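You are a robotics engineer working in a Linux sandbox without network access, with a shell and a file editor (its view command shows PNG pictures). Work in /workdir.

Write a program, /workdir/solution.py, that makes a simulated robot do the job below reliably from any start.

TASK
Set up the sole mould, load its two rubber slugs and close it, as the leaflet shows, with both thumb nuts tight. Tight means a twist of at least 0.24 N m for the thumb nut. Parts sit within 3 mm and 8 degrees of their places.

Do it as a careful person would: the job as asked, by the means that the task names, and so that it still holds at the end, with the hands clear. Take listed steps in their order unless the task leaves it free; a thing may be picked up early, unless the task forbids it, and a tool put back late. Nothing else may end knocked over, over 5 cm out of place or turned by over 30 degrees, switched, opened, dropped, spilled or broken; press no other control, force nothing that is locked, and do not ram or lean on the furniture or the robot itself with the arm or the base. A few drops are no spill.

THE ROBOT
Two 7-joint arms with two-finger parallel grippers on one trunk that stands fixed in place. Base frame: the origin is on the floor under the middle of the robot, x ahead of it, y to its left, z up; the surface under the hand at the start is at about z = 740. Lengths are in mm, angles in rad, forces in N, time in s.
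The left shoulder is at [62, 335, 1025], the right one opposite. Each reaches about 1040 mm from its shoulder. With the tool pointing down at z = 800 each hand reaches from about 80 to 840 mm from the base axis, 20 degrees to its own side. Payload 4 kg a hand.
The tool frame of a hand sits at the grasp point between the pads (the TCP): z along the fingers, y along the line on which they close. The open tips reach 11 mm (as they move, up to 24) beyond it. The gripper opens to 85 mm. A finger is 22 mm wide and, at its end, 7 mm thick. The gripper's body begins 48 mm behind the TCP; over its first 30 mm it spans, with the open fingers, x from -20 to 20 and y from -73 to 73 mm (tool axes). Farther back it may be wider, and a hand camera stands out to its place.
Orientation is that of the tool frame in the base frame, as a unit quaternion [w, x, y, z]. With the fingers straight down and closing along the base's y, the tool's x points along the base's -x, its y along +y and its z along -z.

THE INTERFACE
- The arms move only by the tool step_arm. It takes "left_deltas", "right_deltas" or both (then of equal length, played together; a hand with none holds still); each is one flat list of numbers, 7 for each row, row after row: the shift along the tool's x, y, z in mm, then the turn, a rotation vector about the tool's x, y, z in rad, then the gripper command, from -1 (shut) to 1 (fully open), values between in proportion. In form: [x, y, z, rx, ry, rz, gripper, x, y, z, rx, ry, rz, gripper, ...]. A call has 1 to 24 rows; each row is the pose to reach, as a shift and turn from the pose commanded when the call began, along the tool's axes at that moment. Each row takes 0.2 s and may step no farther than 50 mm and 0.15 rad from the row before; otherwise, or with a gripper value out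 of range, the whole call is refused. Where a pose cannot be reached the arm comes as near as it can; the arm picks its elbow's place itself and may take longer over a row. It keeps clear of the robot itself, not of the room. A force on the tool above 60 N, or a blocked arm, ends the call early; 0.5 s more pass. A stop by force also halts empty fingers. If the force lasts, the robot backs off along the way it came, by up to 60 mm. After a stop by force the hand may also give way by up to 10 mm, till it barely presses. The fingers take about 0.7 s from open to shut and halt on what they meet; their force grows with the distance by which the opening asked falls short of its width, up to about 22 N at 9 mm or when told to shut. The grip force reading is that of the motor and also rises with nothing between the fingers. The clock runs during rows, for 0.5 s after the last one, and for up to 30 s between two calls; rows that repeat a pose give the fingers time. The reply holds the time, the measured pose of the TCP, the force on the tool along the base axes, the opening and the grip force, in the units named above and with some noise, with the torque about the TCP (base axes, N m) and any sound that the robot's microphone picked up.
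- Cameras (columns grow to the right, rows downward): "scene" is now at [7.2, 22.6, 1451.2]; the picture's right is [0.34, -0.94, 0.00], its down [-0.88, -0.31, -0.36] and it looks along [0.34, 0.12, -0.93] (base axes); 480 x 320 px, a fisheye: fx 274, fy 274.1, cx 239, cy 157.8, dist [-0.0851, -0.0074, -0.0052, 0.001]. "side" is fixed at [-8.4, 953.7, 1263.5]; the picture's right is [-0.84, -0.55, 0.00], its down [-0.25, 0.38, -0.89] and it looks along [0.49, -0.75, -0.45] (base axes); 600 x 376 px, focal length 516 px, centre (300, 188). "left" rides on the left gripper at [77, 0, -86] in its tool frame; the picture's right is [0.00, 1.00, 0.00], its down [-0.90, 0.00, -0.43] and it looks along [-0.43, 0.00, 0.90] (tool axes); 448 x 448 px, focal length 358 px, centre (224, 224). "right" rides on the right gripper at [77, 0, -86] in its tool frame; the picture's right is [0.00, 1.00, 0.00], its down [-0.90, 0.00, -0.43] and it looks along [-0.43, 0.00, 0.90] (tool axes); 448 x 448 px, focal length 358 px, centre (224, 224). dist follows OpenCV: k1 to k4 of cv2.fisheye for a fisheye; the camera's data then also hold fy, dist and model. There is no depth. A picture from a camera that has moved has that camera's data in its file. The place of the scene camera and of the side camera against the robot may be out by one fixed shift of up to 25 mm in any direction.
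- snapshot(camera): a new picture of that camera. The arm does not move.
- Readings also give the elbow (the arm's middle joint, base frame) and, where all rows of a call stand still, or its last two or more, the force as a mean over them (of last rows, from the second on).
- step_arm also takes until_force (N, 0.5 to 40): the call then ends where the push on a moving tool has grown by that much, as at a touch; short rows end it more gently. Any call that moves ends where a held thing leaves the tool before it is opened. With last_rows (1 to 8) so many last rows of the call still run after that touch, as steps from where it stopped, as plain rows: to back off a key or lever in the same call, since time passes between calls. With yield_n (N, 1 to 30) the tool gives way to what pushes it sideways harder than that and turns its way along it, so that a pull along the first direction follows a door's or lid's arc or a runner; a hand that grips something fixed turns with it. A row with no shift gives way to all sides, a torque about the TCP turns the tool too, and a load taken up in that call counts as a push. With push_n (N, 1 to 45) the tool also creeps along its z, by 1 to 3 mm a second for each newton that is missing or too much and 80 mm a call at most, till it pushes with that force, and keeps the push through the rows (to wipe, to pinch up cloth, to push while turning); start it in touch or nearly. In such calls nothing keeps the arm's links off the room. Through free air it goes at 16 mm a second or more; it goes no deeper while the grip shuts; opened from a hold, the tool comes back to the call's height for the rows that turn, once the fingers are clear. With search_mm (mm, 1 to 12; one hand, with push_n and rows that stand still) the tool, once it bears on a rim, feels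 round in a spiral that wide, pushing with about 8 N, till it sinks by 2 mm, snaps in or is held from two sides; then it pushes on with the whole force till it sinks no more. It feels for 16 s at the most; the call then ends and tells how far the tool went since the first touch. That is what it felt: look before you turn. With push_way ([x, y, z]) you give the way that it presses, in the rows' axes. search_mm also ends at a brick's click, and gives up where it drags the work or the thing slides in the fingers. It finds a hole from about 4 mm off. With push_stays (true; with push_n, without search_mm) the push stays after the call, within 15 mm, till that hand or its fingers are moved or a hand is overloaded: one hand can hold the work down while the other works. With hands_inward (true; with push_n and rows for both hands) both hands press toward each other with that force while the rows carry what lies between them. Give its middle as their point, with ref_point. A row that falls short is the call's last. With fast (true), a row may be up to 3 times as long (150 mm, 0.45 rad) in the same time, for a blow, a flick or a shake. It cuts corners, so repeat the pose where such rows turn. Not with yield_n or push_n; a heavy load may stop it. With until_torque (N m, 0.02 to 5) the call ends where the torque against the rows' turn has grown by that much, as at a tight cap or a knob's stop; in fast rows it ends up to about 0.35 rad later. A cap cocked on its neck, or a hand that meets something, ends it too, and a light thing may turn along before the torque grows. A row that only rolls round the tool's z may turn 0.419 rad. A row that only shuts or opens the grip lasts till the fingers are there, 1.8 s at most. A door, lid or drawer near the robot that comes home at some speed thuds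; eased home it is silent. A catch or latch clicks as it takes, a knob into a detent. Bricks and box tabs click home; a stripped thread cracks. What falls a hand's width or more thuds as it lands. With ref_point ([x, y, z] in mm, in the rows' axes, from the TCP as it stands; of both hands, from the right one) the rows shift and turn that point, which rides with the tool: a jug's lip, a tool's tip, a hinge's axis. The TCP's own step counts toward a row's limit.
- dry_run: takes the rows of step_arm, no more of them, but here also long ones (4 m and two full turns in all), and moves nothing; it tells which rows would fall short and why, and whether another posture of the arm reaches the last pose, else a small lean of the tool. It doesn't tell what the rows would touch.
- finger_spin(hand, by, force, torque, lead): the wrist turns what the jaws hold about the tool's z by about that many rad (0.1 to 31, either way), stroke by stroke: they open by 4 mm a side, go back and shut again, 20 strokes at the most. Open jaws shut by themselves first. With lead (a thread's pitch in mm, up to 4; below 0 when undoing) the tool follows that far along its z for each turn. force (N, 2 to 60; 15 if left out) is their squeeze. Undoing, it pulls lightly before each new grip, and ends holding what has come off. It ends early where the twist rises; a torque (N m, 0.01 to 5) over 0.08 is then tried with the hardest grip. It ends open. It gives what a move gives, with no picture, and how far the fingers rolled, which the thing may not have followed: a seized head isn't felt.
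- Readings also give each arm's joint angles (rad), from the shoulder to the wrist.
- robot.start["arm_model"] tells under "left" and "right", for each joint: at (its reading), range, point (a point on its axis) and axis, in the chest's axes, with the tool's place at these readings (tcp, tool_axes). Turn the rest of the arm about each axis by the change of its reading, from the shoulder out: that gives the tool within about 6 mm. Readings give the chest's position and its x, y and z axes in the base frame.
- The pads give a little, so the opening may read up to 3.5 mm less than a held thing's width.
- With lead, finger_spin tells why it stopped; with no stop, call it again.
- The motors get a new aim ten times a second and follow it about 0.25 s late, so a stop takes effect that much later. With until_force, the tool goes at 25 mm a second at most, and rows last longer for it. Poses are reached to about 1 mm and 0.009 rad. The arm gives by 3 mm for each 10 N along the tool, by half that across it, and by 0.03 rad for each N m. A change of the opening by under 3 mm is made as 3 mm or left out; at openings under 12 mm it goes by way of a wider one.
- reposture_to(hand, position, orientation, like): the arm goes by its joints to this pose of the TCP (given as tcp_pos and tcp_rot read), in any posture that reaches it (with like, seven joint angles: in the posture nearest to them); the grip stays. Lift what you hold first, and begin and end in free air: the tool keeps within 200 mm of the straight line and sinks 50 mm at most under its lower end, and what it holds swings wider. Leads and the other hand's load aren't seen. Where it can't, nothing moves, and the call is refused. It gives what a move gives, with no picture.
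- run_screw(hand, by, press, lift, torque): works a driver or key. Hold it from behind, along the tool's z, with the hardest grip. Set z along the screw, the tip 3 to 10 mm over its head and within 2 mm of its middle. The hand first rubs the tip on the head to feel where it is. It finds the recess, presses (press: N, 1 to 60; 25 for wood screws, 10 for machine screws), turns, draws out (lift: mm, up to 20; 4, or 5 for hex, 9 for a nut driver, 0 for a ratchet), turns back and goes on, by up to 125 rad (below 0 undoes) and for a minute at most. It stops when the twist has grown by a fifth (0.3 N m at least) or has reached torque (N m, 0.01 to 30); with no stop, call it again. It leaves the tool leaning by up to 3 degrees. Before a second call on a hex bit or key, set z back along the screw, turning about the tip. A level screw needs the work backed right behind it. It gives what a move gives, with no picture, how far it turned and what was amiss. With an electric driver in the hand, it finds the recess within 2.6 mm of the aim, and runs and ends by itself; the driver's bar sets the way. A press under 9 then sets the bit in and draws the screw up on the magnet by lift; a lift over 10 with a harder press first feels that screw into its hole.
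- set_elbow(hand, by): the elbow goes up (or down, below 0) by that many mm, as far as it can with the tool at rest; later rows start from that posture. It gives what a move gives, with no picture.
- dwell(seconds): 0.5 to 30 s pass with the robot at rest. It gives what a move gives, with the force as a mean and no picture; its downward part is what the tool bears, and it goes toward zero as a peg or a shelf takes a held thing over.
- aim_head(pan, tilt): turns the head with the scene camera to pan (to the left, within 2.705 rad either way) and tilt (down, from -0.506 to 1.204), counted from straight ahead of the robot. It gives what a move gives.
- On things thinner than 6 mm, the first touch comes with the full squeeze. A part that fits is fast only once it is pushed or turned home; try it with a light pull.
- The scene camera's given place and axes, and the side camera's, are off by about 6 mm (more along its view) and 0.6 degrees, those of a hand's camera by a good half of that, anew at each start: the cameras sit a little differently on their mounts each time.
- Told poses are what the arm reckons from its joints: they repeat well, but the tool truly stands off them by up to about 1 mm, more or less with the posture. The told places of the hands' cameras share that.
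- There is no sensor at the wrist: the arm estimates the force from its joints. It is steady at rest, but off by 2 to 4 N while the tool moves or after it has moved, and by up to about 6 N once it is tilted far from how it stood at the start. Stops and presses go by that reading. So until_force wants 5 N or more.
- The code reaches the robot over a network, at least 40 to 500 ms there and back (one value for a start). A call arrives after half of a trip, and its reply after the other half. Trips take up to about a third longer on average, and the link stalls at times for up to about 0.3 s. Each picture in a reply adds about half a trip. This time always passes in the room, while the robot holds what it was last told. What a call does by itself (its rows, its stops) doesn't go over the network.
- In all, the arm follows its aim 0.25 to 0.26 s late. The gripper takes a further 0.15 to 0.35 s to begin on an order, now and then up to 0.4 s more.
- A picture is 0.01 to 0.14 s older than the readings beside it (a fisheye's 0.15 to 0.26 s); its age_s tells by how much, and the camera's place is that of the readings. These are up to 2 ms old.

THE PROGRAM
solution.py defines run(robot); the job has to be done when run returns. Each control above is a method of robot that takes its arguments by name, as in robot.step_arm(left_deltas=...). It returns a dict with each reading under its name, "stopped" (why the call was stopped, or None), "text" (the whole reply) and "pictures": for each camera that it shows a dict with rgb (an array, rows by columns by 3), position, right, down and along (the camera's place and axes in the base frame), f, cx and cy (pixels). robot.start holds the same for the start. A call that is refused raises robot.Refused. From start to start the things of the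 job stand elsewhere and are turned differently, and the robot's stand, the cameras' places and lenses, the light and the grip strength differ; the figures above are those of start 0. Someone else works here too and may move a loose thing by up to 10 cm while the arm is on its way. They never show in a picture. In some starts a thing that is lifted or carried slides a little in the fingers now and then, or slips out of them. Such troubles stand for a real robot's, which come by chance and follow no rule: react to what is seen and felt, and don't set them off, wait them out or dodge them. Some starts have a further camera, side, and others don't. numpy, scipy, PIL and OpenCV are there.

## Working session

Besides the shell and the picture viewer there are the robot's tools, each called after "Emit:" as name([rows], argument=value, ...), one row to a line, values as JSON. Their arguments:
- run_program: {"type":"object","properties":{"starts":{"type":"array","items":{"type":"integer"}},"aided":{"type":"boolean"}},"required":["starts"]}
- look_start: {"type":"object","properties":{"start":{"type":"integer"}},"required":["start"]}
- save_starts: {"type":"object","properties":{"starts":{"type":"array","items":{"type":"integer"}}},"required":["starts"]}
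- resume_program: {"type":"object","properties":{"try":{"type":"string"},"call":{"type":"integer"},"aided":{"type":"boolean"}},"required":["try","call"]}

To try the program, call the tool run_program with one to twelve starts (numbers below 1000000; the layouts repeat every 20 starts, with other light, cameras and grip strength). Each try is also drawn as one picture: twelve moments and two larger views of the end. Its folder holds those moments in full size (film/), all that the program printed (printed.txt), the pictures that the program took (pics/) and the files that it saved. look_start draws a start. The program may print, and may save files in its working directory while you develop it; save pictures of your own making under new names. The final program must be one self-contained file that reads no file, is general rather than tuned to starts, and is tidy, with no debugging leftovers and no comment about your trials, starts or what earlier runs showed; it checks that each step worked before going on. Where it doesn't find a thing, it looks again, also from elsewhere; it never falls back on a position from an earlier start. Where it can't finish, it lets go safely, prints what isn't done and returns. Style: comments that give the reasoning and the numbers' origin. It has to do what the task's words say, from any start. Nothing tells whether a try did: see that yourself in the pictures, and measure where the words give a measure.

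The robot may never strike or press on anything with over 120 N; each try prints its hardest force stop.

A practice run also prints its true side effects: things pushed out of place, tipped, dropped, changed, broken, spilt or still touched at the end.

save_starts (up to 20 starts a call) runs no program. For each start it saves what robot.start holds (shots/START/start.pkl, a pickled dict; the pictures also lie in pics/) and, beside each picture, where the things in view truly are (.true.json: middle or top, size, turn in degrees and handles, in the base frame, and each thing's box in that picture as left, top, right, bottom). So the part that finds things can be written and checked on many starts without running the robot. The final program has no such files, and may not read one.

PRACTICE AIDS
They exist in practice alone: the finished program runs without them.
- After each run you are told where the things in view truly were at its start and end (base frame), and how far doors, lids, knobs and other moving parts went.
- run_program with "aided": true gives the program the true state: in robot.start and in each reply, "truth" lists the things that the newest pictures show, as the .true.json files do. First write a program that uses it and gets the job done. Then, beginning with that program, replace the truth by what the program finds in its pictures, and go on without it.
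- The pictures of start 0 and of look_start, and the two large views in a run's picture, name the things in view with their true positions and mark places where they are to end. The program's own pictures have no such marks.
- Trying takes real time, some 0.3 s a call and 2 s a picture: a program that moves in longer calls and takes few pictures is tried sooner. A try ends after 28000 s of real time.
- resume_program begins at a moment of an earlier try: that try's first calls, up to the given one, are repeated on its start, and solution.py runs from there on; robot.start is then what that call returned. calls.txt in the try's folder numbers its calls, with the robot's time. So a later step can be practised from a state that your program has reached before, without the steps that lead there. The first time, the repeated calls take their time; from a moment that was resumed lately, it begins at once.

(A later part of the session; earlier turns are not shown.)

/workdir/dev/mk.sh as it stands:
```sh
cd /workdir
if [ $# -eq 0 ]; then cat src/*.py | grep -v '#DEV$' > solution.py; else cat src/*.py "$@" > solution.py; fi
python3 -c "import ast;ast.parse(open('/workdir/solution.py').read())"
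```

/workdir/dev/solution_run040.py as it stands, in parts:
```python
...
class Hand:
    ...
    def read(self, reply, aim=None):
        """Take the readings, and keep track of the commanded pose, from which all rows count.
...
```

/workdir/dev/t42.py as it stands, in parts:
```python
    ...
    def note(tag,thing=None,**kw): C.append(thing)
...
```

Emit:
run_program(starts=[280,281,283,284,285,287,288,289], aided=true)

```text
start 280: the program ran to its end; ended at 1708 s after 690 calls; force stops 0; side effects: none; picture: runs/039_start280/film.png
truly, at the start (base frame, mm): guide pin middle [575.0, 26.0, 778.0], turned -90.0 degrees; guide pin middle [575.0, -38.0, 778.0], turned -90.0 degrees; guide pin middle [575.0, -102.0, 778.0], turned -90.0 degrees; guide pin middle [575.0, -166.0, 778.0], turned -90.0 degrees; core pin middle [315.0, 152.0, 752.0], turned 12.0 degrees; core pin middle [442.0, -261.0, 752.0], turned 88.0 degrees; core pin middle [520.0, -102.0, 761.0], turned -90.0 degrees; core pin middle [503.0, -166.0, 761.0], turned 116.0 degrees; heel tread plate middle [447.0, 15.0, 754.0], turned -90.0 degrees; size insert middle [383.0, -36.0, 754.0], turned 167.0 degrees; toe tread plate middle [448.0, -153.0, 754.0], turned -90.0 degrees; rubber slug middle [325.0, 196.0, 747.0], turned -110.0 degrees; rubber slug middle [356.0, 138.0, 747.0], turned -167.0 degrees; red cavity half middle [328.0, 447.0, 762.0], turned -90.0 degrees; silver cavity half middle [412.0, 496.0, 762.0], turned -89.0 degrees; mould lid middle [525.0, 498.0, 778.0], turned -89.0 degrees
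truly, at the end (base frame, mm): guide pin middle [450.0, 146.0, 777.0], turned -83.0 degrees; guide pin middle [530.0, 145.0, 777.0], turned -79.0 degrees; guide pin middle [530.0, 293.0, 777.0], turned -79.0 degrees; guide pin middle [450.0, 294.0, 777.0], turned -124.0 degrees; core pin middle [315.0, 152.0, 752.0], turned 12.0 degrees; core pin middle [442.0, -261.0, 752.0], turned 88.0 degrees; core pin middle [520.0, -102.0, 761.0], turned -90.0 degrees; core pin middle [503.0, -166.0, 761.0], turned 116.0 degrees; heel tread plate middle [447.0, 15.0, 754.0], turned -90.0 degrees; size insert middle [354.0, 17.0, 754.0], turned 177.0 degrees; toe tread plate middle [448.0, -153.0, 754.0], turned -90.0 degrees; rubber slug middle [325.0, 196.0, 747.0], turned -110.0 degrees; rubber slug middle [346.0, 136.0, 747.0], turned 180.0 degrees; red cavity half middle [463.0, 220.0, 777.0], turned -90.0 degrees; silver cavity half middle [517.0, 219.0, 777.0], turned -90.0 degrees; mould lid middle [490.0, 219.0, 812.0], turned -90.0 degrees
the silver half left the fingers; trying again
the lid left the fingers; trying again
the collar left the fingers; trying again
the collar is not where it was; trying again
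the collar is not where it was; trying again
the thumb nut left the fingers; trying again
the thumb nut left the fingers; trying again
the thumb nut left the fingers; trying again
the thumb nut left the fingers; trying again
The mould is loaded and closed, and both thumb nuts are tight.

start 281: the program ran to its end; ended at 793 s after 395 calls; force stops 0; side effects: none; picture: runs/039_start281/film.png
truly, at the start (base frame, mm): guide pin middle [575.0, 76.0, 778.0], turned -90.0 degrees; guide pin middle [575.0, 12.0, 778.0], turned -90.0 degrees; guide pin middle [575.0, -52.0, 778.0], turned -90.0 degrees; guide pin middle [575.0, -116.0, 778.0], turned -90.0 degrees; core pin middle [302.0, 72.0, 761.0], turned -88.0 degrees; core pin middle [759.0, 0.0, 752.0], turned 171.0 degrees; core pin middle [520.0, -52.0, 761.0], turned -90.0 degrees; core pin middle [520.0, -116.0, 761.0], turned -90.0 degrees; heel tread plate middle [364.0, 61.0, 754.0], turned 12.0 degrees; size insert middle [460.0, 35.0, 754.0], turned 30.0 degrees; toe tread plate middle [448.0, -103.0, 754.0], turned -90.0 degrees; rubber slug middle [602.0, 210.0, 747.0], turned -8.0 degrees; rubber slug middle [372.0, 197.0, 747.0], turned -1.0 degrees; red cavity half middle [367.0, 604.0, 762.0], turned 97.0 degrees; silver cavity half middle [445.0, 557.0, 762.0], turned -91.0 degrees; mould lid middle [558.0, 555.0, 778.0], turned -91.0 degrees
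truly, at the end (base frame, mm): guide pin middle [450.0, 196.0, 777.0], turned -87.0 degrees; guide pin middle [530.0, 196.0, 777.0], turned -79.0 degrees; guide pin middle [449.0, 344.0, 777.0], turned -79.0 degrees; guide pin middle [530.0, 344.0, 777.0], turned -64.0 degrees; core pin middle [302.0, 72.0, 761.0], turned -88.0 degrees; core pin middle [759.0, 0.0, 752.0], turned 171.0 degrees; core pin middle [520.0, -52.0, 761.0], turned -90.0 degrees; core pin middle [520.0, -116.0, 761.0], turned -90.0 degrees; heel tread plate middle [364.0, 61.0, 754.0], turned 12.0 degrees; size insert middle [460.0, 35.0, 754.0], turned 30.0 degrees; toe tread plate middle [448.0, -103.0, 754.0], turned -90.0 degrees; rubber slug middle [602.0, 210.0, 747.0], turned -8.0 degrees; rubber slug middle [372.0, 197.0, 747.0], turned -1.0 degrees; red cavity half middle [463.0, 270.0, 777.0], turned -90.0 degrees; silver cavity half middle [517.0, 269.0, 777.0], turned -90.0 degrees; mould lid middle [490.0, 270.0, 812.0], turned -90.0 degrees
the silver half left the fingers; trying again
the collar left the fingers; trying again
the collar left the fingers; trying again
the thumb nut left the fingers; trying again
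The mould is loaded and closed, and both thumb nuts are tight.

start 283: the program ran to its end; ended at 1244 s after 573 calls; force stops 0; side effects: none; picture: runs/039_start283/film.png
truly, at the start (base frame, mm): guide pin middle [575.0, -124.0, 778.0], turned -90.0 degrees; guide pin middle [575.0, -188.0, 778.0], turned -90.0 degrees; guide pin middle [575.0, -252.0, 778.0], turned -90.0 degrees; guide pin middle [575.0, -316.0, 778.0], turned -90.0 degrees; core pin middle [588.0, 36.0, 752.0], turned -86.0 degrees; core pin middle [520.0, -379.0, 752.0], turned -150.0 degrees; core pin middle [499.0, -291.0, 761.0], turned -47.0 degrees; core pin middle [520.0, -316.0, 761.0], turned -90.0 degrees; heel tread plate middle [448.0, -135.0, 754.0], turned -90.0 degrees; size insert middle [448.0, -217.0, 754.0], turned -90.0 degrees; toe tread plate middle [448.0, -303.0, 754.0], turned -90.0 degrees; rubber slug middle [588.0, -23.0, 747.0], turned -168.0 degrees; rubber slug middle [328.0, -271.0, 756.0], turned -23.0 degrees; red cavity half middle [324.0, 357.0, 762.0], turned -91.0 degrees; silver cavity half middle [409.0, 355.0, 762.0], turned -91.0 degrees; mould lid middle [556.0, 430.0, 777.0], turned -116.0 degrees
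truly, at the end (base frame, mm): guide pin middle [450.0, 144.0, 777.0], turned -95.0 degrees; guide pin middle [450.0, -4.0, 777.0], turned -78.0 degrees; guide pin middle [531.0, 144.0, 777.0], turned -83.0 degrees; guide pin middle [530.0, -4.0, 777.0], turned -100.0 degrees; core pin middle [588.0, 36.0, 752.0], turned -86.0 degrees; core pin middle [520.0, -379.0, 752.0], turned -150.0 degrees; core pin middle [499.0, -291.0, 761.0], turned -47.0 degrees; core pin middle [520.0, -316.0, 761.0], turned -90.0 degrees; heel tread plate middle [448.0, -135.0, 754.0], turned -90.0 degrees; size insert middle [448.0, -217.0, 754.0], turned -90.0 degrees; toe tread plate middle [448.0, -303.0, 754.0], turned -90.0 degrees; rubber slug middle [588.0, -23.0, 747.0], turned -168.0 degrees; rubber slug middle [328.0, -271.0, 756.0], turned -23.0 degrees; red cavity half middle [464.0, 70.0, 777.0], turned -90.0 degrees; silver cavity half middle [517.0, 71.0, 777.0], turned -90.0 degrees; mould lid middle [490.0, 71.0, 812.0], turned -90.0 degrees
the red half left the fingers; trying again
the collar left the fingers; trying again
the collar left the fingers; trying again
the thumb nut left the fingers; trying again
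the thumb nut left the fingers; trying again
The mould is loaded and closed, and both thumb nuts are tight.

start 284: the program ran to its end; ended at 1198 s after 513 calls; force stops 0; side effects: none; picture: runs/039_start284/film.png
truly, at the start (base frame, mm): guide pin middle [575.0, -74.0, 778.0], turned -90.0 degrees; guide pin middle [575.0, -138.0, 778.0], turned -90.0 degrees; guide pin middle [575.0, -202.0, 778.0], turned -90.0 degrees; guide pin middle [575.0, -266.0, 778.0], turned -90.0 degrees; core pin middle [761.0, -279.0, 752.0], turned -151.0 degrees; core pin middle [376.0, -287.0, 761.0], turned -96.0 degrees; core pin middle [540.0, -202.0, 761.0], turned -94.0 degrees; core pin middle [520.0, -266.0, 761.0], turned -90.0 degrees; heel tread plate middle [345.0, 168.0, 745.0], turned -76.0 degrees; size insert middle [435.0, -108.0, 754.0], turned 47.0 degrees; toe tread plate middle [448.0, -253.0, 754.0], turned -90.0 degrees; rubber slug middle [291.0, 52.0, 747.0], turned 130.0 degrees; rubber slug middle [360.0, -217.0, 756.0], turned -150.0 degrees; red cavity half middle [352.0, 484.0, 762.0], turned -91.0 degrees; silver cavity half middle [430.0, 396.0, 762.0], turned -89.0 degrees; mould lid middle [542.0, 399.0, 778.0], turned -89.0 degrees
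truly, at the end (base frame, mm): guide pin middle [530.0, 46.0, 777.0], turned -74.0 degrees; guide pin middle [450.0, 194.0, 777.0], turned -83.0 degrees; guide pin middle [530.0, 194.0, 777.0], turned -86.0 degrees; guide pin middle [450.0, 46.0, 777.0], turned -76.0 degrees; core pin middle [761.0, -279.0, 752.0], turned -151.0 degrees; core pin middle [376.0, -287.0, 761.0], turned -96.0 degrees; core pin middle [540.0, -202.0, 761.0], turned -94.0 degrees; core pin middle [520.0, -266.0, 761.0], turned -90.0 degrees; heel tread plate middle [345.0, 168.0, 745.0], turned -76.0 degrees; size insert middle [435.0, -108.0, 754.0], turned 47.0 degrees; toe tread plate middle [448.0, -253.0, 754.0], turned -90.0 degrees; rubber slug middle [291.0, 52.0, 747.0], turned 130.0 degrees; rubber slug middle [360.0, -217.0, 756.0], turned -150.0 degrees; red cavity half middle [463.0, 119.0, 777.0], turned -90.0 degrees; silver cavity half middle [517.0, 120.0, 777.0], turned -90.0 degrees; mould lid middle [490.0, 120.0, 812.0], turned -90.0 degrees
the collar left the fingers; trying again
the collar left the fingers; trying again
the thumb nut left the fingers; trying again
the thumb nut left the fingers; trying again
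The mould is loaded and closed, and both thumb nuts are tight.

start 285: the program ran to its end; ended at 1096 s after 487 calls; force stops 0; side effects: none; picture: runs/039_start285/film.png
truly, at the start (base frame, mm): guide pin middle [525.0, -124.0, 778.0], turned -90.0 degrees; guide pin middle [525.0, -188.0, 778.0], turned -90.0 degrees; guide pin middle [525.0, -252.0, 778.0], turned -90.0 degrees; guide pin middle [525.0, -316.0, 778.0], turned -90.0 degrees; core pin middle [540.0, -26.0, 752.0], turned -114.0 degrees; core pin middle [275.0, -182.0, 761.0], turned 170.0 degrees; core pin middle [490.0, -303.0, 761.0], turned 34.0 degrees; core pin middle [451.0, -321.0, 761.0], turned 167.0 degrees; heel tread plate middle [297.0, 158.0, 745.0], turned 47.0 degrees; size insert middle [398.0, -217.0, 754.0], turned -90.0 degrees; toe tread plate middle [371.0, -296.0, 754.0], turned -33.0 degrees; rubber slug middle [257.0, -265.0, 756.0], turned 53.0 degrees; rubber slug middle [534.0, 70.0, 747.0], turned -1.0 degrees; red cavity half middle [273.0, 317.0, 762.0], turned 80.0 degrees; silver cavity half middle [375.0, 360.0, 762.0], turned -90.0 degrees; mould lid middle [488.0, 360.0, 778.0], turned -90.0 degrees
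truly, at the end (base frame, mm): guide pin middle [400.0, 144.0, 777.0], turned -97.0 degrees; guide pin middle [400.0, -3.0, 777.0], turned -104.0 degrees; guide pin middle [480.0, 144.0, 777.0], turned -90.0 degrees; guide pin middle [480.0, -3.0, 777.0], turned -101.0 degrees; core pin middle [540.0, -26.0, 752.0], turned -114.0 degrees; core pin middle [275.0, -182.0, 761.0], turned 170.0 degrees; core pin middle [490.0, -303.0, 761.0], turned 34.0 degrees; core pin middle [451.0, -321.0, 761.0], turned 167.0 degrees; heel tread plate middle [297.0, 158.0, 745.0], turned 47.0 degrees; size insert middle [398.0, -217.0, 754.0], turned -90.0 degrees; toe tread plate middle [371.0, -296.0, 754.0], turned -33.0 degrees; rubber slug middle [257.0, -265.0, 756.0], turned 53.0 degrees; rubber slug middle [534.0, 70.0, 747.0], turned -1.0 degrees; red cavity half middle [413.0, 71.0, 777.0], turned -90.0 degrees; silver cavity half middle [467.0, 70.0, 777.0], turned -90.0 degrees; mould lid middle [441.0, 70.0, 812.0], turned -90.0 degrees
the collar left the fingers; trying again
no grip is free on the collar; trying again
the thumb nut left the fingers; trying again
the thumb nut left the fingers; trying again
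The mould is loaded and closed, and both thumb nuts are tight.

start 287: the program ran to its end; ended at 691 s after 328 calls; force stops 0; side effects: none; picture: runs/039_start287/film.png
truly, at the start (base frame, mm): guide pin middle [625.0, -24.0, 778.0], turned -90.0 degrees; guide pin middle [625.0, -88.0, 778.0], turned -90.0 degrees; guide pin middle [625.0, -152.0, 778.0], turned -90.0 degrees; guide pin middle [625.0, -216.0, 778.0], turned -90.0 degrees; core pin middle [651.0, 167.0, 752.0], turned -38.0 degrees; core pin middle [438.0, 123.0, 752.0], turned 150.0 degrees; core pin middle [570.0, -152.0, 761.0], turned -90.0 degrees; core pin middle [570.0, -216.0, 761.0], turned -90.0 degrees; heel tread plate middle [415.0, -81.0, 754.0], turned 111.0 degrees; size insert middle [521.0, -128.0, 754.0], turned -117.0 degrees; toe tread plate middle [498.0, -203.0, 754.0], turned -90.0 degrees; rubber slug middle [424.0, -244.0, 756.0], turned -127.0 degrees; rubber slug middle [764.0, -210.0, 747.0], turned -37.0 degrees; red cavity half middle [345.0, 533.0, 761.0], turned -87.0 degrees; silver cavity half middle [468.0, 489.0, 762.0], turned 84.0 degrees; mould lid middle [648.0, 503.0, 775.0], turned -2.0 degrees
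truly, at the end (base frame, mm): guide pin middle [580.0, 244.0, 777.0], turned -79.0 degrees; guide pin middle [580.0, 96.0, 777.0], turned -80.0 degrees; guide pin middle [500.0, 244.0, 777.0], turned -114.0 degrees; guide pin middle [500.0, 96.0, 777.0], turned -66.0 degrees; core pin middle [651.0, 167.0, 752.0], turned -38.0 degrees; core pin middle [438.0, 123.0, 752.0], turned 150.0 degrees; heel tread plate middle [415.0, -81.0, 754.0], turned 111.0 degrees; size insert middle [521.0, -128.0, 754.0], turned -117.0 degrees; toe tread plate middle [498.0, -203.0, 754.0], turned -90.0 degrees; rubber slug middle [424.0, -244.0, 756.0], turned -127.0 degrees; rubber slug middle [764.0, -210.0, 747.0], turned -37.0 degrees; red cavity half middle [513.0, 170.0, 777.0], turned -90.0 degrees; silver cavity half middle [567.0, 170.0, 777.0], turned -90.0 degrees; mould lid middle [540.0, 169.0, 812.0], turned -90.0 degrees; clamp collar middle [540.0, 276.0, 803.0], turned 63.0 degrees; clamp collar middle [540.0, 64.0, 803.0], turned 104.0 degrees
The mould is loaded and closed, and both thumb nuts are tight.

start 288: the program ran to its end; ended at 864 s after 391 calls; force stops 0; side effects: none; picture: runs/039_start288/film.png
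truly, at the start (base frame, mm): guide pin middle [525.0, -74.0, 778.0], turned -90.0 degrees; guide pin middle [525.0, -138.0, 778.0], turned -90.0 degrees; guide pin middle [525.0, -202.0, 778.0], turned -90.0 degrees; guide pin middle [525.0, -266.0, 778.0], turned -90.0 degrees; core pin middle [297.0, 172.0, 752.0], turned 33.0 degrees; core pin middle [579.0, -296.0, 752.0], turned 29.0 degrees; core pin middle [470.0, -202.0, 761.0], turned -90.0 degrees; core pin middle [470.0, -266.0, 761.0], turned -90.0 degrees; heel tread plate middle [299.0, 65.0, 745.0], turned -152.0 degrees; size insert middle [372.0, -198.0, 754.0], turned -107.0 degrees; toe tread plate middle [411.0, -288.0, 754.0], turned -72.0 degrees; rubber slug middle [317.0, 220.0, 747.0], turned 65.0 degrees; rubber slug middle [239.0, -8.0, 747.0], turned -60.0 degrees; red cavity half middle [278.0, 400.0, 762.0], turned -92.0 degrees; silver cavity half middle [363.0, 397.0, 762.0], turned -92.0 degrees; mould lid middle [476.0, 394.0, 778.0], turned -92.0 degrees
truly, at the end (base frame, mm): guide pin middle [480.0, 46.0, 777.0], turned -92.0 degrees; guide pin middle [400.0, 194.0, 777.0], turned -80.0 degrees; guide pin middle [480.0, 194.0, 777.0], turned -79.0 degrees; guide pin middle [400.0, 46.0, 777.0], turned -82.0 degrees; core pin middle [297.0, 172.0, 752.0], turned 33.0 degrees; core pin middle [579.0, -296.0, 752.0], turned 29.0 degrees; core pin middle [470.0, -202.0, 761.0], turned -90.0 degrees; core pin middle [470.0, -266.0, 761.0], turned -90.0 degrees; heel tread plate middle [299.0, 65.0, 745.0], turned -152.0 degrees; size insert middle [372.0, -198.0, 754.0], turned -107.0 degrees; toe tread plate middle [411.0, -288.0, 754.0], turned -72.0 degrees; rubber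 slug middle [317.0, 220.0, 747.0], turned 65.0 degrees; rubber slug middle [239.0, -8.0, 747.0], turned -60.0 degrees; red cavity half middle [413.0, 119.0, 777.0], turned -90.0 degrees; silver cavity half middle [467.0, 120.0, 777.0], turned -90.0 degrees; mould lid middle [440.0, 120.0, 812.0], turned -90.0 degrees
the lid left the fingers; trying again
the collar left the fingers; trying again
the thumb nut left the fingers; trying again
The mould is loaded and closed, and both thumb nuts are tight.

start 289: the program ran to its end; ended at 811 s after 393 calls; force stops 0; side effects: none; picture: runs/039_start289/film.png
truly, at the start (base frame, mm): guide pin middle [575.0, 26.0, 778.0], turned -90.0 degrees; guide pin middle [575.0, -38.0, 778.0], turned -90.0 degrees; guide pin middle [575.0, -102.0, 778.0], turned -90.0 degrees; guide pin middle [575.0, -166.0, 778.0], turned -90.0 degrees; core pin middle [599.0, 188.0, 752.0], turned -10.0 degrees; core pin middle [569.0, 78.0, 745.0], turned 0.0 degrees; core pin middle [520.0, -102.0, 761.0], turned -90.0 degrees; core pin middle [520.0, -166.0, 761.0], turned -90.0 degrees; heel tread plate middle [312.0, 64.0, 754.0], turned -114.0 degrees; size insert middle [461.0, -89.0, 754.0], turned -76.0 degrees; toe tread plate middle [448.0, -153.0, 754.0], turned -90.0 degrees; rubber slug middle [625.0, 127.0, 747.0], turned 83.0 degrees; rubber slug middle [354.0, 157.0, 747.0], turned 171.0 degrees; red cavity half middle [324.0, 413.0, 762.0], turned 81.0 degrees; silver cavity half middle [425.0, 510.0, 762.0], turned -90.0 degrees; mould lid middle [536.0, 590.0, 777.0], turned -80.0 degrees
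truly, at the end (base frame, mm): guide pin middle [450.0, 146.0, 777.0], turned -86.0 degrees; guide pin middle [530.0, 146.0, 777.0], turned -85.0 degrees; guide pin middle [530.0, 294.0, 777.0], turned -80.0 degrees; guide pin middle [450.0, 294.0, 777.0], turned -111.0 degrees; core pin middle [580.0, 185.0, 745.0], turned -83.0 degrees; core pin middle [569.0, 78.0, 745.0], turned 0.0 degrees; core pin middle [520.0, -102.0, 761.0], turned -90.0 degrees; core pin middle [520.0, -166.0, 761.0], turned -90.0 degrees; heel tread plate middle [312.0, 64.0, 754.0], turned -114.0 degrees; size insert middle [461.0, -89.0, 754.0], turned -76.0 degrees; toe tread plate middle [421.0, -163.0, 754.0], turned -89.0 degrees; rubber slug middle [625.0, 127.0, 747.0], turned 83.0 degrees; rubber slug middle [354.0, 157.0, 747.0], turned 171.0 degrees; red cavity half middle [463.0, 220.0, 777.0], turned -90.0 degrees; silver cavity half middle [516.0, 220.0, 777.0], turned -90.0 degrees; mould lid middle [490.0, 220.0, 812.0], turned -90.0 degrees
the red half left the fingers; trying again
the lid left the fingers; trying again
the thumb nut left the fingers; trying again
The mould is loaded and closed, and both thumb nuts are tight.
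```

```bash
cd /workdir; sh dev/mk.sh; python3 dev/unused.py; awk 'length>120' solution.py | wc -l; grep -c "DEV\|note(" solution.py; grep -n "open(\|pickle\|import " solution.py | head -20; wc -l solution.py; cp solution.py dev/solution_run040.py; diff dev/solution_run033.py solution.py | cut -c1-130
```

```text
unused def run
undefined []
0
0
10:import contextlib
11:import functools
12:import itertools
13:import re
15:import cv2
16:import numpy as np
17:from scipy.optimize import least_squares
18:from scipy.spatial import ConvexHull
19:from scipy.spatial.transform import Rotation
2297 solution.py
945a946,950
> def pin_foot(shape, T):
>     """The point of a standing pin that a rack's hole holds: on its axis, 6 mm from the lower end."""
>     return T[:3, 3] - T[:3, 2] * np.sign(T[2, 2]) * (shape.size[2] / 2 - 6)
> 
> 
948c953
<         (norm(apply(other.pose, other.shape.holes)[:, :2] - T[:2, 3]) < 4).any() for other in others)
---
>         (norm(apply(other.pose, other.shape.holes)[:, :2] - pin_foot(shape, T)[:2]) < 4).any() for other in others)
981a987,989
>         if shape is GUIDE_PIN and in_hole(shape, guess, others) and all(thing.score < 0.7 for thing in found):
>             pivot = pose(pin_foot(shape, guess))  # one that has fallen back into its rack may lean by 12 degrees
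>             seeds = scatter(pivot, 8 * n, (1, 1, 0, 6, 6, 0)) @ inv(pivot) @ guess
1155a1164,1173
>     def follow_mat(self, mat, views):
>         """A mat lies loose too, and takes along all that is on it. Where it is not, it scores under 0.45."""
>         self.draw(views, self.things())
>         stayed = score(*refine(MAT, views, mat.pose, stiffness((1, 1, 0.05, 0.02, 0.02, 0.3)), scale=3)[1:])
>         found = search(MAT, views, mat.pose, 15, 50)
>         if found.score > max(stayed, 0.45) + 0.15:
>             move = found.pose @ inv(mat.pose)
>             for thing in [mat, *filter(mat.bears, self.things(mat))]:
>                 thing.pose = move @ thing.pose
> 
1172a1191,1192
>                 if shape is GUIDE_PIN:
>                     rough += [pin.pose for pin in self.racked_pins() if not any(map(pin.overlaps, self.loose))]
1771a1792
>         self.jostled = []  # mats that the fingers may have pushed
1864c1885,1888
<         """Find all that was lost, before it gets in the way, and the parts that are next."""
---
>         """Find all that was pushed or lost, before it gets in the way, and the parts that are next."""
>         while self.jostled:
>             mat = self.jostled.pop()
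>             self.scene.follow_mat(mat, self.look_twice(mat.place, 330))
1884c1908
<             self.miss(thing)
---
>             self.miss(thing, misled=not thing.balked)  # what the fingers were at may only have turned
1888c1912
<     def miss(self, thing):
---
>     def miss(self, thing, misled):
1890d1913
<         self.scene.missed.append(thing)
1891a1915,1916
>         if misled:
>             self.scene.missed.append(thing)
1948a1974,1975
>                 if thing.cornered and thing.score < 0.6:  # so faint, it may be a mere likeness
>                     self.miss(thing, misled=True)
1968c1995,1998
<         if short >= 2.5 or abs(hand.width - plan.grip.width) > 3.5:
---
>         balked = short >= 2.5 or abs(hand.width - plan.grip.width) > 3.5
>         if balked or thing.cornered:
>             self.jostled = [mat for mat in scene.fixtures if mat.shape is MAT and mat.distance(thing) < 30]
>         if balked:
1972c2002
<                 self.miss(thing)
---
>                 self.miss(thing, misled=True)
```

```bash
cd /workdir && cmp solution.py dev/solution_run040.py && echo same && wc -l solution.py && python3 -c "import ast;ast.parse(open('solution.py').read())" && grep -n "open(\|DEV\|truth" solution.py | head
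```

```text
same
2297 solution.py
```

Emit:
run_program(starts=[1030,1031,1032,1033,1034,1035,1036,1037,1038,1039], aided=false)

```text
start 1030: the program ran to its end; ended at 1537 s after 573 calls; force stops 0; side effects: none; picture: runs/040_start1030/film.png
truly, at the start (base frame, mm): guide pin middle [575.0, 26.0, 778.0], turned -90.0 degrees; guide pin middle [575.0, -38.0, 778.0], turned -90.0 degrees; guide pin middle [575.0, -102.0, 778.0], turned -90.0 degrees; guide pin middle [575.0, -166.0, 778.0], turned -90.0 degrees; core pin middle [608.0, 251.0, 752.0], turned 142.0 degrees; core pin middle [349.0, 90.0, 752.0], turned -106.0 degrees; core pin middle [520.0, -102.0, 761.0], turned -90.0 degrees; core pin middle [520.0, -166.0, 761.0], turned -90.0 degrees; heel tread plate middle [453.0, 44.0, 754.0], turned 138.0 degrees; size insert middle [476.0, -54.0, 754.0], turned -90.0 degrees; toe tread plate middle [448.0, -153.0, 754.0], turned -90.0 degrees; rubber slug middle [330.0, 179.0, 747.0], turned -95.0 degrees; rubber slug middle [371.0, 49.0, 756.0], turned 107.0 degrees; red cavity half middle [342.0, 421.0, 762.0], turned -77.0 degrees; silver cavity half middle [435.0, 502.0, 762.0], turned 88.0 degrees; mould lid middle [538.0, 510.0, 778.0], turned -90.0 degrees
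truly, at the end (base frame, mm): guide pin middle [530.0, 294.0, 777.0], turned -79.0 degrees; guide pin middle [450.0, 146.0, 777.0], turned -91.0 degrees; guide pin middle [530.0, 146.0, 777.0], turned -71.0 degrees; guide pin middle [450.0, 294.0, 777.0], turned -141.0 degrees; core pin middle [489.0, 243.0, 776.0], turned 137.0 degrees; core pin middle [490.0, 199.0, 776.0], turned -106.0 degrees; core pin middle [490.0, 286.0, 776.0], turned -87.0 degrees; heel tread plate middle [489.0, 265.0, 769.0], turned -90.0 degrees; size insert middle [489.0, 220.0, 769.0], turned -90.0 degrees; toe tread plate middle [490.0, 175.0, 769.0], turned -90.0 degrees; rubber slug middle [490.0, 263.0, 781.0], turned -102.0 degrees; rubber slug middle [490.0, 177.0, 781.0], turned 113.0 degrees; red cavity half middle [464.0, 221.0, 777.0], turned -90.0 degrees; silver cavity half middle [517.0, 220.0, 777.0], turned -90.0 degrees; mould lid middle [490.0, 220.0, 812.0], turned -90.0 degrees; clamp collar middle [490.0, 115.0, 803.0], turned 155.0 degrees
the heel plate is not where it was; trying again
The mould is loaded and closed, and both thumb nuts are tight.

start 1031: the program ran to its end; ended at 1548 s after 566 calls; force stops 0; side effects: none; picture: runs/040_start1031/film.png
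truly, at the start (base frame, mm): guide pin middle [625.0, -24.0, 778.0], turned -90.0 degrees; guide pin middle [625.0, -88.0, 778.0], turned -90.0 degrees; guide pin middle [625.0, -152.0, 778.0], turned -90.0 degrees; guide pin middle [625.0, -216.0, 778.0], turned -90.0 degrees; core pin middle [356.0, 101.0, 752.0], turned -12.0 degrees; core pin middle [630.0, 138.0, 752.0], turned 46.0 degrees; core pin middle [563.0, -244.0, 761.0], turned 170.0 degrees; core pin middle [570.0, -216.0, 761.0], turned -90.0 degrees; heel tread plate middle [731.0, -190.0, 745.0], turned -96.0 degrees; size insert middle [437.0, -77.0, 754.0], turned -127.0 degrees; toe tread plate middle [479.0, -202.0, 754.0], turned -172.0 degrees; rubber slug middle [420.0, 204.0, 747.0], turned 99.0 degrees; rubber slug middle [343.0, 145.0, 747.0], turned 3.0 degrees; red cavity half middle [363.0, 312.0, 762.0], turned -89.0 degrees; silver cavity half middle [464.0, 454.0, 762.0], turned -89.0 degrees; mould lid middle [629.0, 530.0, 775.0], turned 122.0 degrees
truly, at the end (base frame, mm): guide pin middle [500.0, 244.0, 777.0], turned -97.0 degrees; guide pin middle [580.0, 96.0, 777.0], turned -80.0 degrees; guide pin middle [580.0, 244.0, 777.0], turned -103.0 degrees; guide pin middle [500.0, 96.0, 777.0], turned -80.0 degrees; core pin middle [545.0, 105.0, 776.0], turned -6.0 degrees; core pin middle [541.0, 192.0, 776.0], turned 52.0 degrees; core pin middle [540.0, 149.0, 776.0], turned 174.0 degrees; core pin middle [540.0, 237.0, 776.0], turned -122.0 degrees; heel tread plate middle [540.0, 215.0, 769.0], turned -90.0 degrees; size insert middle [540.0, 170.0, 769.0], turned -90.0 degrees; toe tread plate middle [540.0, 125.0, 769.0], turned -91.0 degrees; rubber slug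 middle [540.0, 214.0, 781.0], turned 93.0 degrees; rubber slug middle [540.0, 127.0, 781.0], turned 20.0 degrees; red cavity half middle [514.0, 171.0, 777.0], turned -90.0 degrees; silver cavity half middle [567.0, 170.0, 777.0], turned -90.0 degrees; mould lid middle [539.0, 170.0, 812.0], turned 90.0 degrees
The mould is loaded and closed, and both thumb nuts are tight.

start 1032: the program ran to its end; ended at 1567 s after 578 calls; force stops 0; side effects: none; picture: runs/040_start1032/film.png
truly, at the start (base frame, mm): guide pin middle [625.0, 76.0, 778.0], turned -90.0 degrees; guide pin middle [625.0, 12.0, 778.0], turned -90.0 degrees; guide pin middle [625.0, -52.0, 778.0], turned -90.0 degrees; guide pin middle [625.0, -116.0, 778.0], turned -90.0 degrees; core pin middle [399.0, 213.0, 752.0], turned -165.0 degrees; core pin middle [772.0, -131.0, 752.0], turned -140.0 degrees; core pin middle [570.0, -52.0, 761.0], turned -90.0 degrees; core pin middle [570.0, -116.0, 761.0], turned -90.0 degrees; heel tread plate middle [362.0, -14.0, 754.0], turned -166.0 degrees; size insert middle [498.0, -17.0, 754.0], turned -90.0 degrees; toe tread plate middle [498.0, -103.0, 754.0], turned -90.0 degrees; rubber slug middle [600.0, -225.0, 747.0], turned 102.0 degrees; rubber slug middle [370.0, 84.0, 756.0], turned -77.0 degrees; red cavity half middle [364.0, 503.0, 762.0], turned -92.0 degrees; silver cavity half middle [470.0, 514.0, 762.0], turned -113.0 degrees; mould lid middle [653.0, 616.0, 772.0], turned -91.0 degrees
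truly, at the end (base frame, mm): guide pin middle [580.0, 196.0, 777.0], turned -94.0 degrees; guide pin middle [500.0, 344.0, 777.0], turned -90.0 degrees; guide pin middle [580.0, 344.0, 777.0], turned -103.0 degrees; guide pin middle [500.0, 196.0, 777.0], turned -84.0 degrees; core pin middle [540.0, 249.0, 776.0], turned -161.0 degrees; core pin middle [541.0, 337.0, 776.0], turned -140.0 degrees; heel tread plate middle [540.0, 315.0, 769.0], turned -90.0 degrees; size insert middle [540.0, 270.0, 769.0], turned -90.0 degrees; toe tread plate middle [540.0, 225.0, 769.0], turned -91.0 degrees; rubber slug middle [540.0, 227.0, 781.0], turned 91.0 degrees; rubber slug middle [540.0, 314.0, 781.0], turned -80.0 degrees; red cavity half middle [513.0, 270.0, 777.0], turned -90.0 degrees; silver cavity half middle [567.0, 270.0, 777.0], turned -90.0 degrees; mould lid middle [540.0, 270.0, 812.0], turned -90.0 degrees; clamp collar middle [539.0, 164.0, 803.0], turned 135.0 degrees; clamp collar middle [540.0, 377.0, 803.0], turned 78.0 degrees
The mould is loaded and closed, and both thumb nuts are tight.

start 1033: the program ran to its end; ended at 1618 s after 604 calls; force stops 0; side effects: none; picture: runs/040_start1033/film.png
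truly, at the start (base frame, mm): guide pin middle [625.0, -124.0, 778.0], turned -90.0 degrees; guide pin middle [625.0, -188.0, 778.0], turned -90.0 degrees; guide pin middle [625.0, -252.0, 778.0], turned -90.0 degrees; guide pin middle [625.0, -316.0, 778.0], turned -90.0 degrees; core pin middle [638.0, 147.0, 752.0], turned -34.0 degrees; core pin middle [386.0, -217.0, 761.0], turned -57.0 degrees; core pin middle [532.0, -324.0, 761.0], turned 72.0 degrees; core pin middle [570.0, -316.0, 761.0], turned -90.0 degrees; heel tread plate middle [502.0, -107.0, 754.0], turned -73.0 degrees; size insert middle [461.0, -208.0, 754.0], turned 147.0 degrees; toe tread plate middle [457.0, -299.0, 754.0], turned 110.0 degrees; rubber slug middle [391.0, -23.0, 747.0], turned -116.0 degrees; rubber slug middle [640.0, -13.0, 747.0], turned -126.0 degrees; red cavity half middle [348.0, 197.0, 761.0], turned -87.0 degrees; silver cavity half middle [477.0, 347.0, 762.0], turned -90.0 degrees; mould lid middle [589.0, 347.0, 778.0], turned -90.0 degrees
truly, at the end (base frame, mm): guide pin middle [580.0, -4.0, 777.0], turned -71.0 degrees; guide pin middle [500.0, 144.0, 777.0], turned -82.0 degrees; guide pin middle [580.0, 144.0, 777.0], turned -86.0 degrees; guide pin middle [500.0, -3.0, 777.0], turned -76.0 degrees; core pin middle [541.0, 93.0, 776.0], turned -33.0 degrees; core pin middle [540.0, 137.0, 776.0], turned -53.0 degrees; core pin middle [546.0, 5.0, 776.0], turned 68.0 degrees; core pin middle [541.0, 49.0, 776.0], turned -95.0 degrees; heel tread plate middle [540.0, 115.0, 769.0], turned -90.0 degrees; size insert middle [539.0, 70.0, 769.0], turned -90.0 degrees; toe tread plate middle [541.0, 25.0, 769.0], turned -90.0 degrees; rubber slug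 middle [540.0, 113.0, 781.0], turned -115.0 degrees; rubber slug middle [540.0, 26.0, 781.0], turned -165.0 degrees; red cavity half middle [513.0, 71.0, 777.0], turned -90.0 degrees; silver cavity half middle [567.0, 70.0, 777.0], turned -90.0 degrees; mould lid middle [540.0, 70.0, 812.0], turned -90.0 degrees
the red half left the fingers; trying again
The mould is loaded and closed, and both thumb nuts are tight.

start 1034: the program ran to its end; ended at 1700 s after 621 calls; force stops 0; side effects: none; picture: runs/040_start1034/film.png
truly, at the start (base frame, mm): guide pin middle [675.0, -74.0, 778.0], turned -90.0 degrees; guide pin middle [675.0, -138.0, 778.0], turned -90.0 degrees; guide pin middle [675.0, -202.0, 778.0], turned -90.0 degrees; guide pin middle [675.0, -266.0, 778.0], turned -90.0 degrees; core pin middle [707.0, 201.0, 752.0], turned 158.0 degrees; core pin middle [708.0, 60.0, 752.0], turned -67.0 degrees; core pin middle [613.0, -293.0, 761.0], turned 50.0 degrees; core pin middle [620.0, -266.0, 761.0], turned -90.0 degrees; heel tread plate middle [436.0, 34.0, 745.0], turned -97.0 degrees; size insert middle [539.0, -171.0, 754.0], turned -145.0 degrees; toe tread plate middle [548.0, -253.0, 754.0], turned -90.0 degrees; rubber slug middle [440.0, 228.0, 747.0], turned 162.0 degrees; rubber slug middle [713.0, 4.0, 747.0], turned -25.0 degrees; red cavity half middle [428.0, 447.0, 762.0], turned 94.0 degrees; silver cavity half middle [508.0, 411.0, 762.0], turned -88.0 degrees; mould lid middle [673.0, 491.0, 775.0], turned 57.0 degrees
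truly, at the end (base frame, mm): guide pin middle [550.0, 195.0, 777.0], turned -83.0 degrees; guide pin middle [630.0, 194.0, 777.0], turned -101.0 degrees; guide pin middle [630.0, 46.0, 777.0], turned -71.0 degrees; guide pin middle [550.0, 46.0, 777.0], turned -73.0 degrees; core pin middle [591.0, 186.0, 776.0], turned 156.0 degrees; core pin middle [590.0, 99.0, 776.0], turned -80.0 degrees; core pin middle [596.0, 54.0, 776.0], turned 52.0 degrees; core pin middle [590.0, 143.0, 776.0], turned -98.0 degrees; heel tread plate middle [590.0, 166.0, 769.0], turned -90.0 degrees; size insert middle [589.0, 120.0, 769.0], turned -90.0 degrees; toe tread plate middle [591.0, 75.0, 769.0], turned -90.0 degrees; rubber slug middle [590.0, 164.0, 781.0], turned 163.0 degrees; rubber slug middle [589.0, 77.0, 781.0], turned -55.0 degrees; red cavity half middle [564.0, 120.0, 777.0], turned -90.0 degrees; silver cavity half middle [617.0, 120.0, 777.0], turned -90.0 degrees; mould lid middle [590.0, 120.0, 812.0], turned 90.0 degrees
the heel plate is not where it was; trying again
The mould is loaded and closed, and both thumb nuts are tight.

start 1035: the program ran to its end; ended at 2583 s after 702 calls; force stops 0; side effects: none; picture: runs/040_start1035/film.png
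truly, at the start (base frame, mm): guide pin middle [575.0, -24.0, 778.0], turned -90.0 degrees; guide pin middle [575.0, -88.0, 778.0], turned -90.0 degrees; guide pin middle [575.0, -152.0, 778.0], turned -90.0 degrees; guide pin middle [575.0, -216.0, 778.0], turned -90.0 degrees; core pin middle [287.0, 65.0, 752.0], turned -27.0 degrees; core pin middle [276.0, -128.0, 745.0], turned 92.0 degrees; core pin middle [520.0, -152.0, 761.0], turned -90.0 degrees; core pin middle [520.0, -216.0, 761.0], turned -90.0 degrees; heel tread plate middle [366.0, -333.0, 745.0], turned -146.0 degrees; size insert middle [448.0, -117.0, 754.0], turned -90.0 degrees; toe tread plate middle [448.0, -203.0, 754.0], turned -90.0 degrees; rubber slug middle [321.0, -213.0, 756.0], turned -139.0 degrees; rubber slug middle [335.0, 86.0, 747.0], turned 104.0 degrees; red cavity half middle [339.0, 385.0, 762.0], turned 79.0 degrees; silver cavity half middle [453.0, 450.0, 762.0], turned -88.0 degrees; mould lid middle [556.0, 529.0, 778.0], turned 93.0 degrees
truly, at the end (base frame, mm): guide pin middle [450.0, 96.0, 777.0], turned -79.0 degrees; guide pin middle [530.0, 96.0, 777.0], turned -82.0 degrees; guide pin middle [450.0, 244.0, 777.0], turned -103.0 degrees; guide pin middle [530.0, 244.0, 777.0], turned -115.0 degrees; core pin middle [496.0, 105.0, 776.0], turned -30.0 degrees; core pin middle [491.0, 237.0, 776.0], turned -17.0 degrees; heel tread plate middle [490.0, 215.0, 769.0], turned -90.0 degrees; size insert middle [489.0, 170.0, 769.0], turned -90.0 degrees; toe tread plate middle [491.0, 125.0, 769.0], turned -90.0 degrees; rubber slug middle [490.0, 214.0, 781.0], turned -127.0 degrees; rubber slug middle [490.0, 127.0, 781.0], turned 111.0 degrees;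 red cavity half middle [463.0, 170.0, 777.0], turned -90.0 degrees; silver cavity half middle [517.0, 170.0, 777.0], turned -90.0 degrees; mould lid middle [490.0, 170.0, 812.0], turned 90.0 degrees; clamp collar middle [491.0, 277.0, 803.0], turned 116.0 degrees; clamp collar middle [490.0, 65.0, 803.0], turned 54.0 degrees
The mould is loaded and closed, and both thumb nuts are tight.

start 1036: the program ran to its end; ended at 1720 s after 625 calls; force stops 0; side effects: none; picture: runs/040_start1036/film.png
truly, at the start (base frame, mm): guide pin middle [575.0, 26.0, 778.0], turned -90.0 degrees; guide pin middle [575.0, -38.0, 778.0], turned -90.0 degrees; guide pin middle [575.0, -102.0, 778.0], turned -90.0 degrees; guide pin middle [575.0, -166.0, 778.0], turned -90.0 degrees; core pin middle [298.0, 256.0, 752.0], turned -137.0 degrees; core pin middle [711.0, -157.0, 752.0], turned 128.0 degrees; core pin middle [520.0, -102.0, 761.0], turned -90.0 degrees; core pin middle [520.0, -166.0, 761.0], turned -90.0 degrees; heel tread plate middle [319.0, -5.0, 754.0], turned 71.0 degrees; size insert middle [413.0, -62.0, 754.0], turned 55.0 degrees; toe tread plate middle [448.0, -153.0, 754.0], turned -90.0 degrees; rubber slug middle [358.0, 89.0, 747.0], turned 69.0 degrees; rubber slug middle [465.0, -263.0, 747.0], turned -146.0 degrees; red cavity half middle [340.0, 510.0, 762.0], turned -90.0 degrees; silver cavity half middle [425.0, 510.0, 762.0], turned -90.0 degrees; mould lid middle [538.0, 510.0, 778.0], turned -90.0 degrees
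truly, at the end (base frame, mm): guide pin middle [450.0, 146.0, 777.0], turned -82.0 degrees; guide pin middle [530.0, 146.0, 777.0], turned -97.0 degrees; guide pin middle [450.0, 294.0, 777.0], turned -96.0 degrees; guide pin middle [530.0, 294.0, 777.0], turned -102.0 degrees; core pin middle [494.0, 155.0, 776.0], turned -142.0 degrees; heel tread plate middle [490.0, 266.0, 769.0], turned -90.0 degrees; size insert middle [490.0, 220.0, 769.0], turned -90.0 degrees; toe tread plate middle [490.0, 175.0, 769.0], turned -90.0 degrees; rubber slug middle [490.0, 265.0, 781.0], turned 74.0 degrees; rubber slug middle [490.0, 177.0, 781.0], turned 169.0 degrees; red cavity half middle [463.0, 220.0, 777.0], turned -90.0 degrees; silver cavity half middle [517.0, 220.0, 777.0], turned -90.0 degrees; mould lid middle [490.0, 221.0, 812.0], turned -90.0 degrees; clamp collar middle [489.0, 114.0, 803.0], turned -147.0 degrees; clamp collar middle [490.0, 326.0, 803.0], turned -90.0 degrees; thumb nut middle [490.0, 114.0, 816.0], turned -168.0 degrees
the slug is not where it was; trying again
The mould is loaded and closed, and both thumb nuts are tight.

start 1037: the program ran to its end; ended at 1432 s after 571 calls; force stops 0; side effects: none; picture: runs/040_start1037/film.png
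truly, at the start (base frame, mm): guide pin middle [575.0, 76.0, 778.0], turned -90.0 degrees; guide pin middle [575.0, 12.0, 778.0], turned -90.0 degrees; guide pin middle [575.0, -52.0, 778.0], turned -90.0 degrees; guide pin middle [575.0, -116.0, 778.0], turned -90.0 degrees; core pin middle [357.0, 111.0, 761.0], turned -157.0 degrees; core pin middle [509.0, 112.0, 761.0], turned 108.0 degrees; core pin middle [540.0, -90.0, 761.0], turned 158.0 degrees; core pin middle [520.0, -116.0, 761.0], turned -90.0 degrees; heel tread plate middle [320.0, 231.0, 745.0], turned 42.0 degrees; size insert middle [448.0, -17.0, 754.0], turned -90.0 degrees; toe tread plate middle [457.0, -101.0, 754.0], turned -116.0 degrees; rubber slug middle [393.0, 199.0, 747.0], turned -74.0 degrees; rubber slug middle [604.0, 174.0, 747.0], turned -23.0 degrees; red cavity half middle [356.0, 418.0, 762.0], turned -76.0 degrees; silver cavity half middle [446.0, 551.0, 762.0], turned -89.0 degrees; mould lid middle [623.0, 583.0, 775.0], turned 177.0 degrees
truly, at the end (base frame, mm): guide pin middle [530.0, 344.0, 777.0], turned -94.0 degrees; guide pin middle [530.0, 196.0, 777.0], turned -92.0 degrees; guide pin middle [450.0, 196.0, 777.0], turned -87.0 degrees; guide pin middle [450.0, 344.0, 777.0], turned -96.0 degrees; core pin middle [491.0, 249.0, 776.0], turned -156.0 degrees; core pin middle [490.0, 292.0, 776.0], turned 106.0 degrees; core pin middle [491.0, 335.0, 776.0], turned 175.0 degrees; heel tread plate middle [490.0, 315.0, 769.0], turned -90.0 degrees; size insert middle [489.0, 270.0, 769.0], turned -90.0 degrees; toe tread plate middle [491.0, 225.0, 769.0], turned -90.0 degrees; rubber slug middle [490.0, 226.0, 781.0], turned -31.0 degrees; rubber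 slug middle [491.0, 314.0, 781.0], turned -19.0 degrees; red cavity half middle [463.0, 270.0, 777.0], turned -90.0 degrees; silver cavity half middle [517.0, 270.0, 777.0], turned -90.0 degrees; mould lid middle [490.0, 270.0, 812.0], turned 90.0 degrees; clamp collar middle [489.0, 165.0, 803.0], turned -94.0 degrees
the slug is not where it was; trying again
The mould is loaded and closed, and both thumb nuts are tight.

start 1038: the program ran to its end; ended at 1534 s after 597 calls; force stops 0; side effects: none; picture: runs/040_start1038/film.png
truly, at the start (base frame, mm): guide pin middle [525.0, 26.0, 778.0], turned -90.0 degrees; guide pin middle [525.0, -38.0, 778.0], turned -90.0 degrees; guide pin middle [525.0, -102.0, 778.0], turned -90.0 degrees; guide pin middle [525.0, -166.0, 778.0], turned -90.0 degrees; core pin middle [293.0, 292.0, 752.0], turned 138.0 degrees; core pin middle [672.0, -245.0, 752.0], turned 91.0 degrees; core pin middle [470.0, -102.0, 761.0], turned -90.0 degrees; core pin middle [470.0, -166.0, 761.0], turned -90.0 degrees; heel tread plate middle [407.0, -278.0, 745.0], turned 140.0 degrees; size insert middle [354.0, -48.0, 754.0], turned -8.0 degrees; toe tread plate middle [398.0, -153.0, 754.0], turned -90.0 degrees; rubber slug middle [541.0, -220.0, 753.0], turned 173.0 degrees; rubber slug middle [426.0, 2.0, 756.0], turned 108.0 degrees; red cavity half middle [268.0, 559.0, 762.0], turned 95.0 degrees; silver cavity half middle [369.0, 495.0, 762.0], turned 95.0 degrees; mould lid middle [494.0, 532.0, 778.0], turned -98.0 degrees
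truly, at the end (base frame, mm): guide pin middle [400.0, 146.0, 777.0], turned -90.0 degrees; guide pin middle [480.0, 146.0, 777.0], turned -79.0 degrees; guide pin middle [480.0, 294.0, 777.0], turned -102.0 degrees; guide pin middle [400.0, 294.0, 777.0], turned -89.0 degrees; core pin middle [440.0, 242.0, 776.0], turned 138.0 degrees; heel tread plate middle [439.0, 265.0, 769.0], turned -90.0 degrees; size insert middle [440.0, 220.0, 769.0], turned -90.0 degrees; toe tread plate middle [440.0, 175.0, 769.0], turned -90.0 degrees; rubber slug middle [440.0, 177.0, 781.0], turned 65.0 degrees; red cavity half middle [413.0, 220.0, 777.0], turned -90.0 degrees; silver cavity half middle [467.0, 219.0, 777.0], turned -90.0 degrees; mould lid middle [440.0, 219.0, 812.0], turned -90.0 degrees; clamp collar middle [439.0, 114.0, 803.0], turned -88.0 degrees; clamp collar middle [440.0, 326.0, 803.0], turned 127.0 degrees; thumb nut middle [440.0, 114.0, 816.0], turned -154.0 degrees; thumb nut middle [440.0, 326.0, 816.0], turned -125.0 degrees
The mould is loaded and closed, and both thumb nuts are tight.

start 1039: the program ran to its end; ended at 1671 s after 625 calls; force stops 0; side effects: none; picture: runs/040_start1039/film.png
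truly, at the start (base frame, mm): guide pin middle [575.0, 26.0, 778.0], turned -90.0 degrees; guide pin middle [575.0, -38.0, 778.0], turned -90.0 degrees; guide pin middle [575.0, -102.0, 778.0], turned -90.0 degrees; guide pin middle [575.0, -166.0, 778.0], turned -90.0 degrees; core pin middle [361.0, -229.0, 752.0], turned -84.0 degrees; core pin middle [379.0, 190.0, 752.0], turned -56.0 degrees; core pin middle [520.0, -102.0, 761.0], turned -90.0 degrees; core pin middle [520.0, -166.0, 761.0], turned -90.0 degrees; heel tread plate middle [765.0, -77.0, 745.0], turned 172.0 degrees; size insert middle [448.0, -67.0, 754.0], turned -90.0 degrees; toe tread plate middle [448.0, -153.0, 754.0], turned -90.0 degrees; rubber slug middle [307.0, 225.0, 747.0], turned -6.0 degrees; rubber slug middle [531.0, -267.0, 747.0], turned 164.0 degrees; red cavity half middle [330.0, 576.0, 762.0], turned -71.0 degrees; silver cavity half middle [440.0, 505.0, 762.0], turned -85.0 degrees; mould lid middle [552.0, 515.0, 778.0], turned -85.0 degrees
truly, at the end (base frame, mm): guide pin middle [450.0, 146.0, 777.0], turned -98.0 degrees; guide pin middle [530.0, 146.0, 777.0], turned -94.0 degrees; guide pin middle [450.0, 294.0, 777.0], turned -89.0 degrees; guide pin middle [530.0, 294.0, 777.0], turned -102.0 degrees; core pin middle [491.0, 241.0, 776.0], turned -79.0 degrees; core pin middle [490.0, 285.0, 776.0], turned -82.0 degrees; core pin middle [490.0, 199.0, 776.0], turned -85.0 degrees; core pin middle [495.0, 154.0, 776.0], turned -92.0 degrees; heel tread plate middle [490.0, 265.0, 769.0], turned -90.0 degrees; size insert middle [489.0, 220.0, 769.0], turned -90.0 degrees; toe tread plate middle [490.0, 175.0, 769.0], turned -90.0 degrees; rubber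 slug middle [490.0, 177.0, 781.0], turned 13.0 degrees; rubber slug middle [490.0, 264.0, 781.0], turned 152.0 degrees; red cavity half middle [464.0, 220.0, 777.0], turned -90.0 degrees; silver cavity half middle [517.0, 219.0, 777.0], turned -90.0 degrees; mould lid middle [490.0, 221.0, 812.0], turned -90.0 degrees
The mould is loaded and closed, and both thumb nuts are tight.
```

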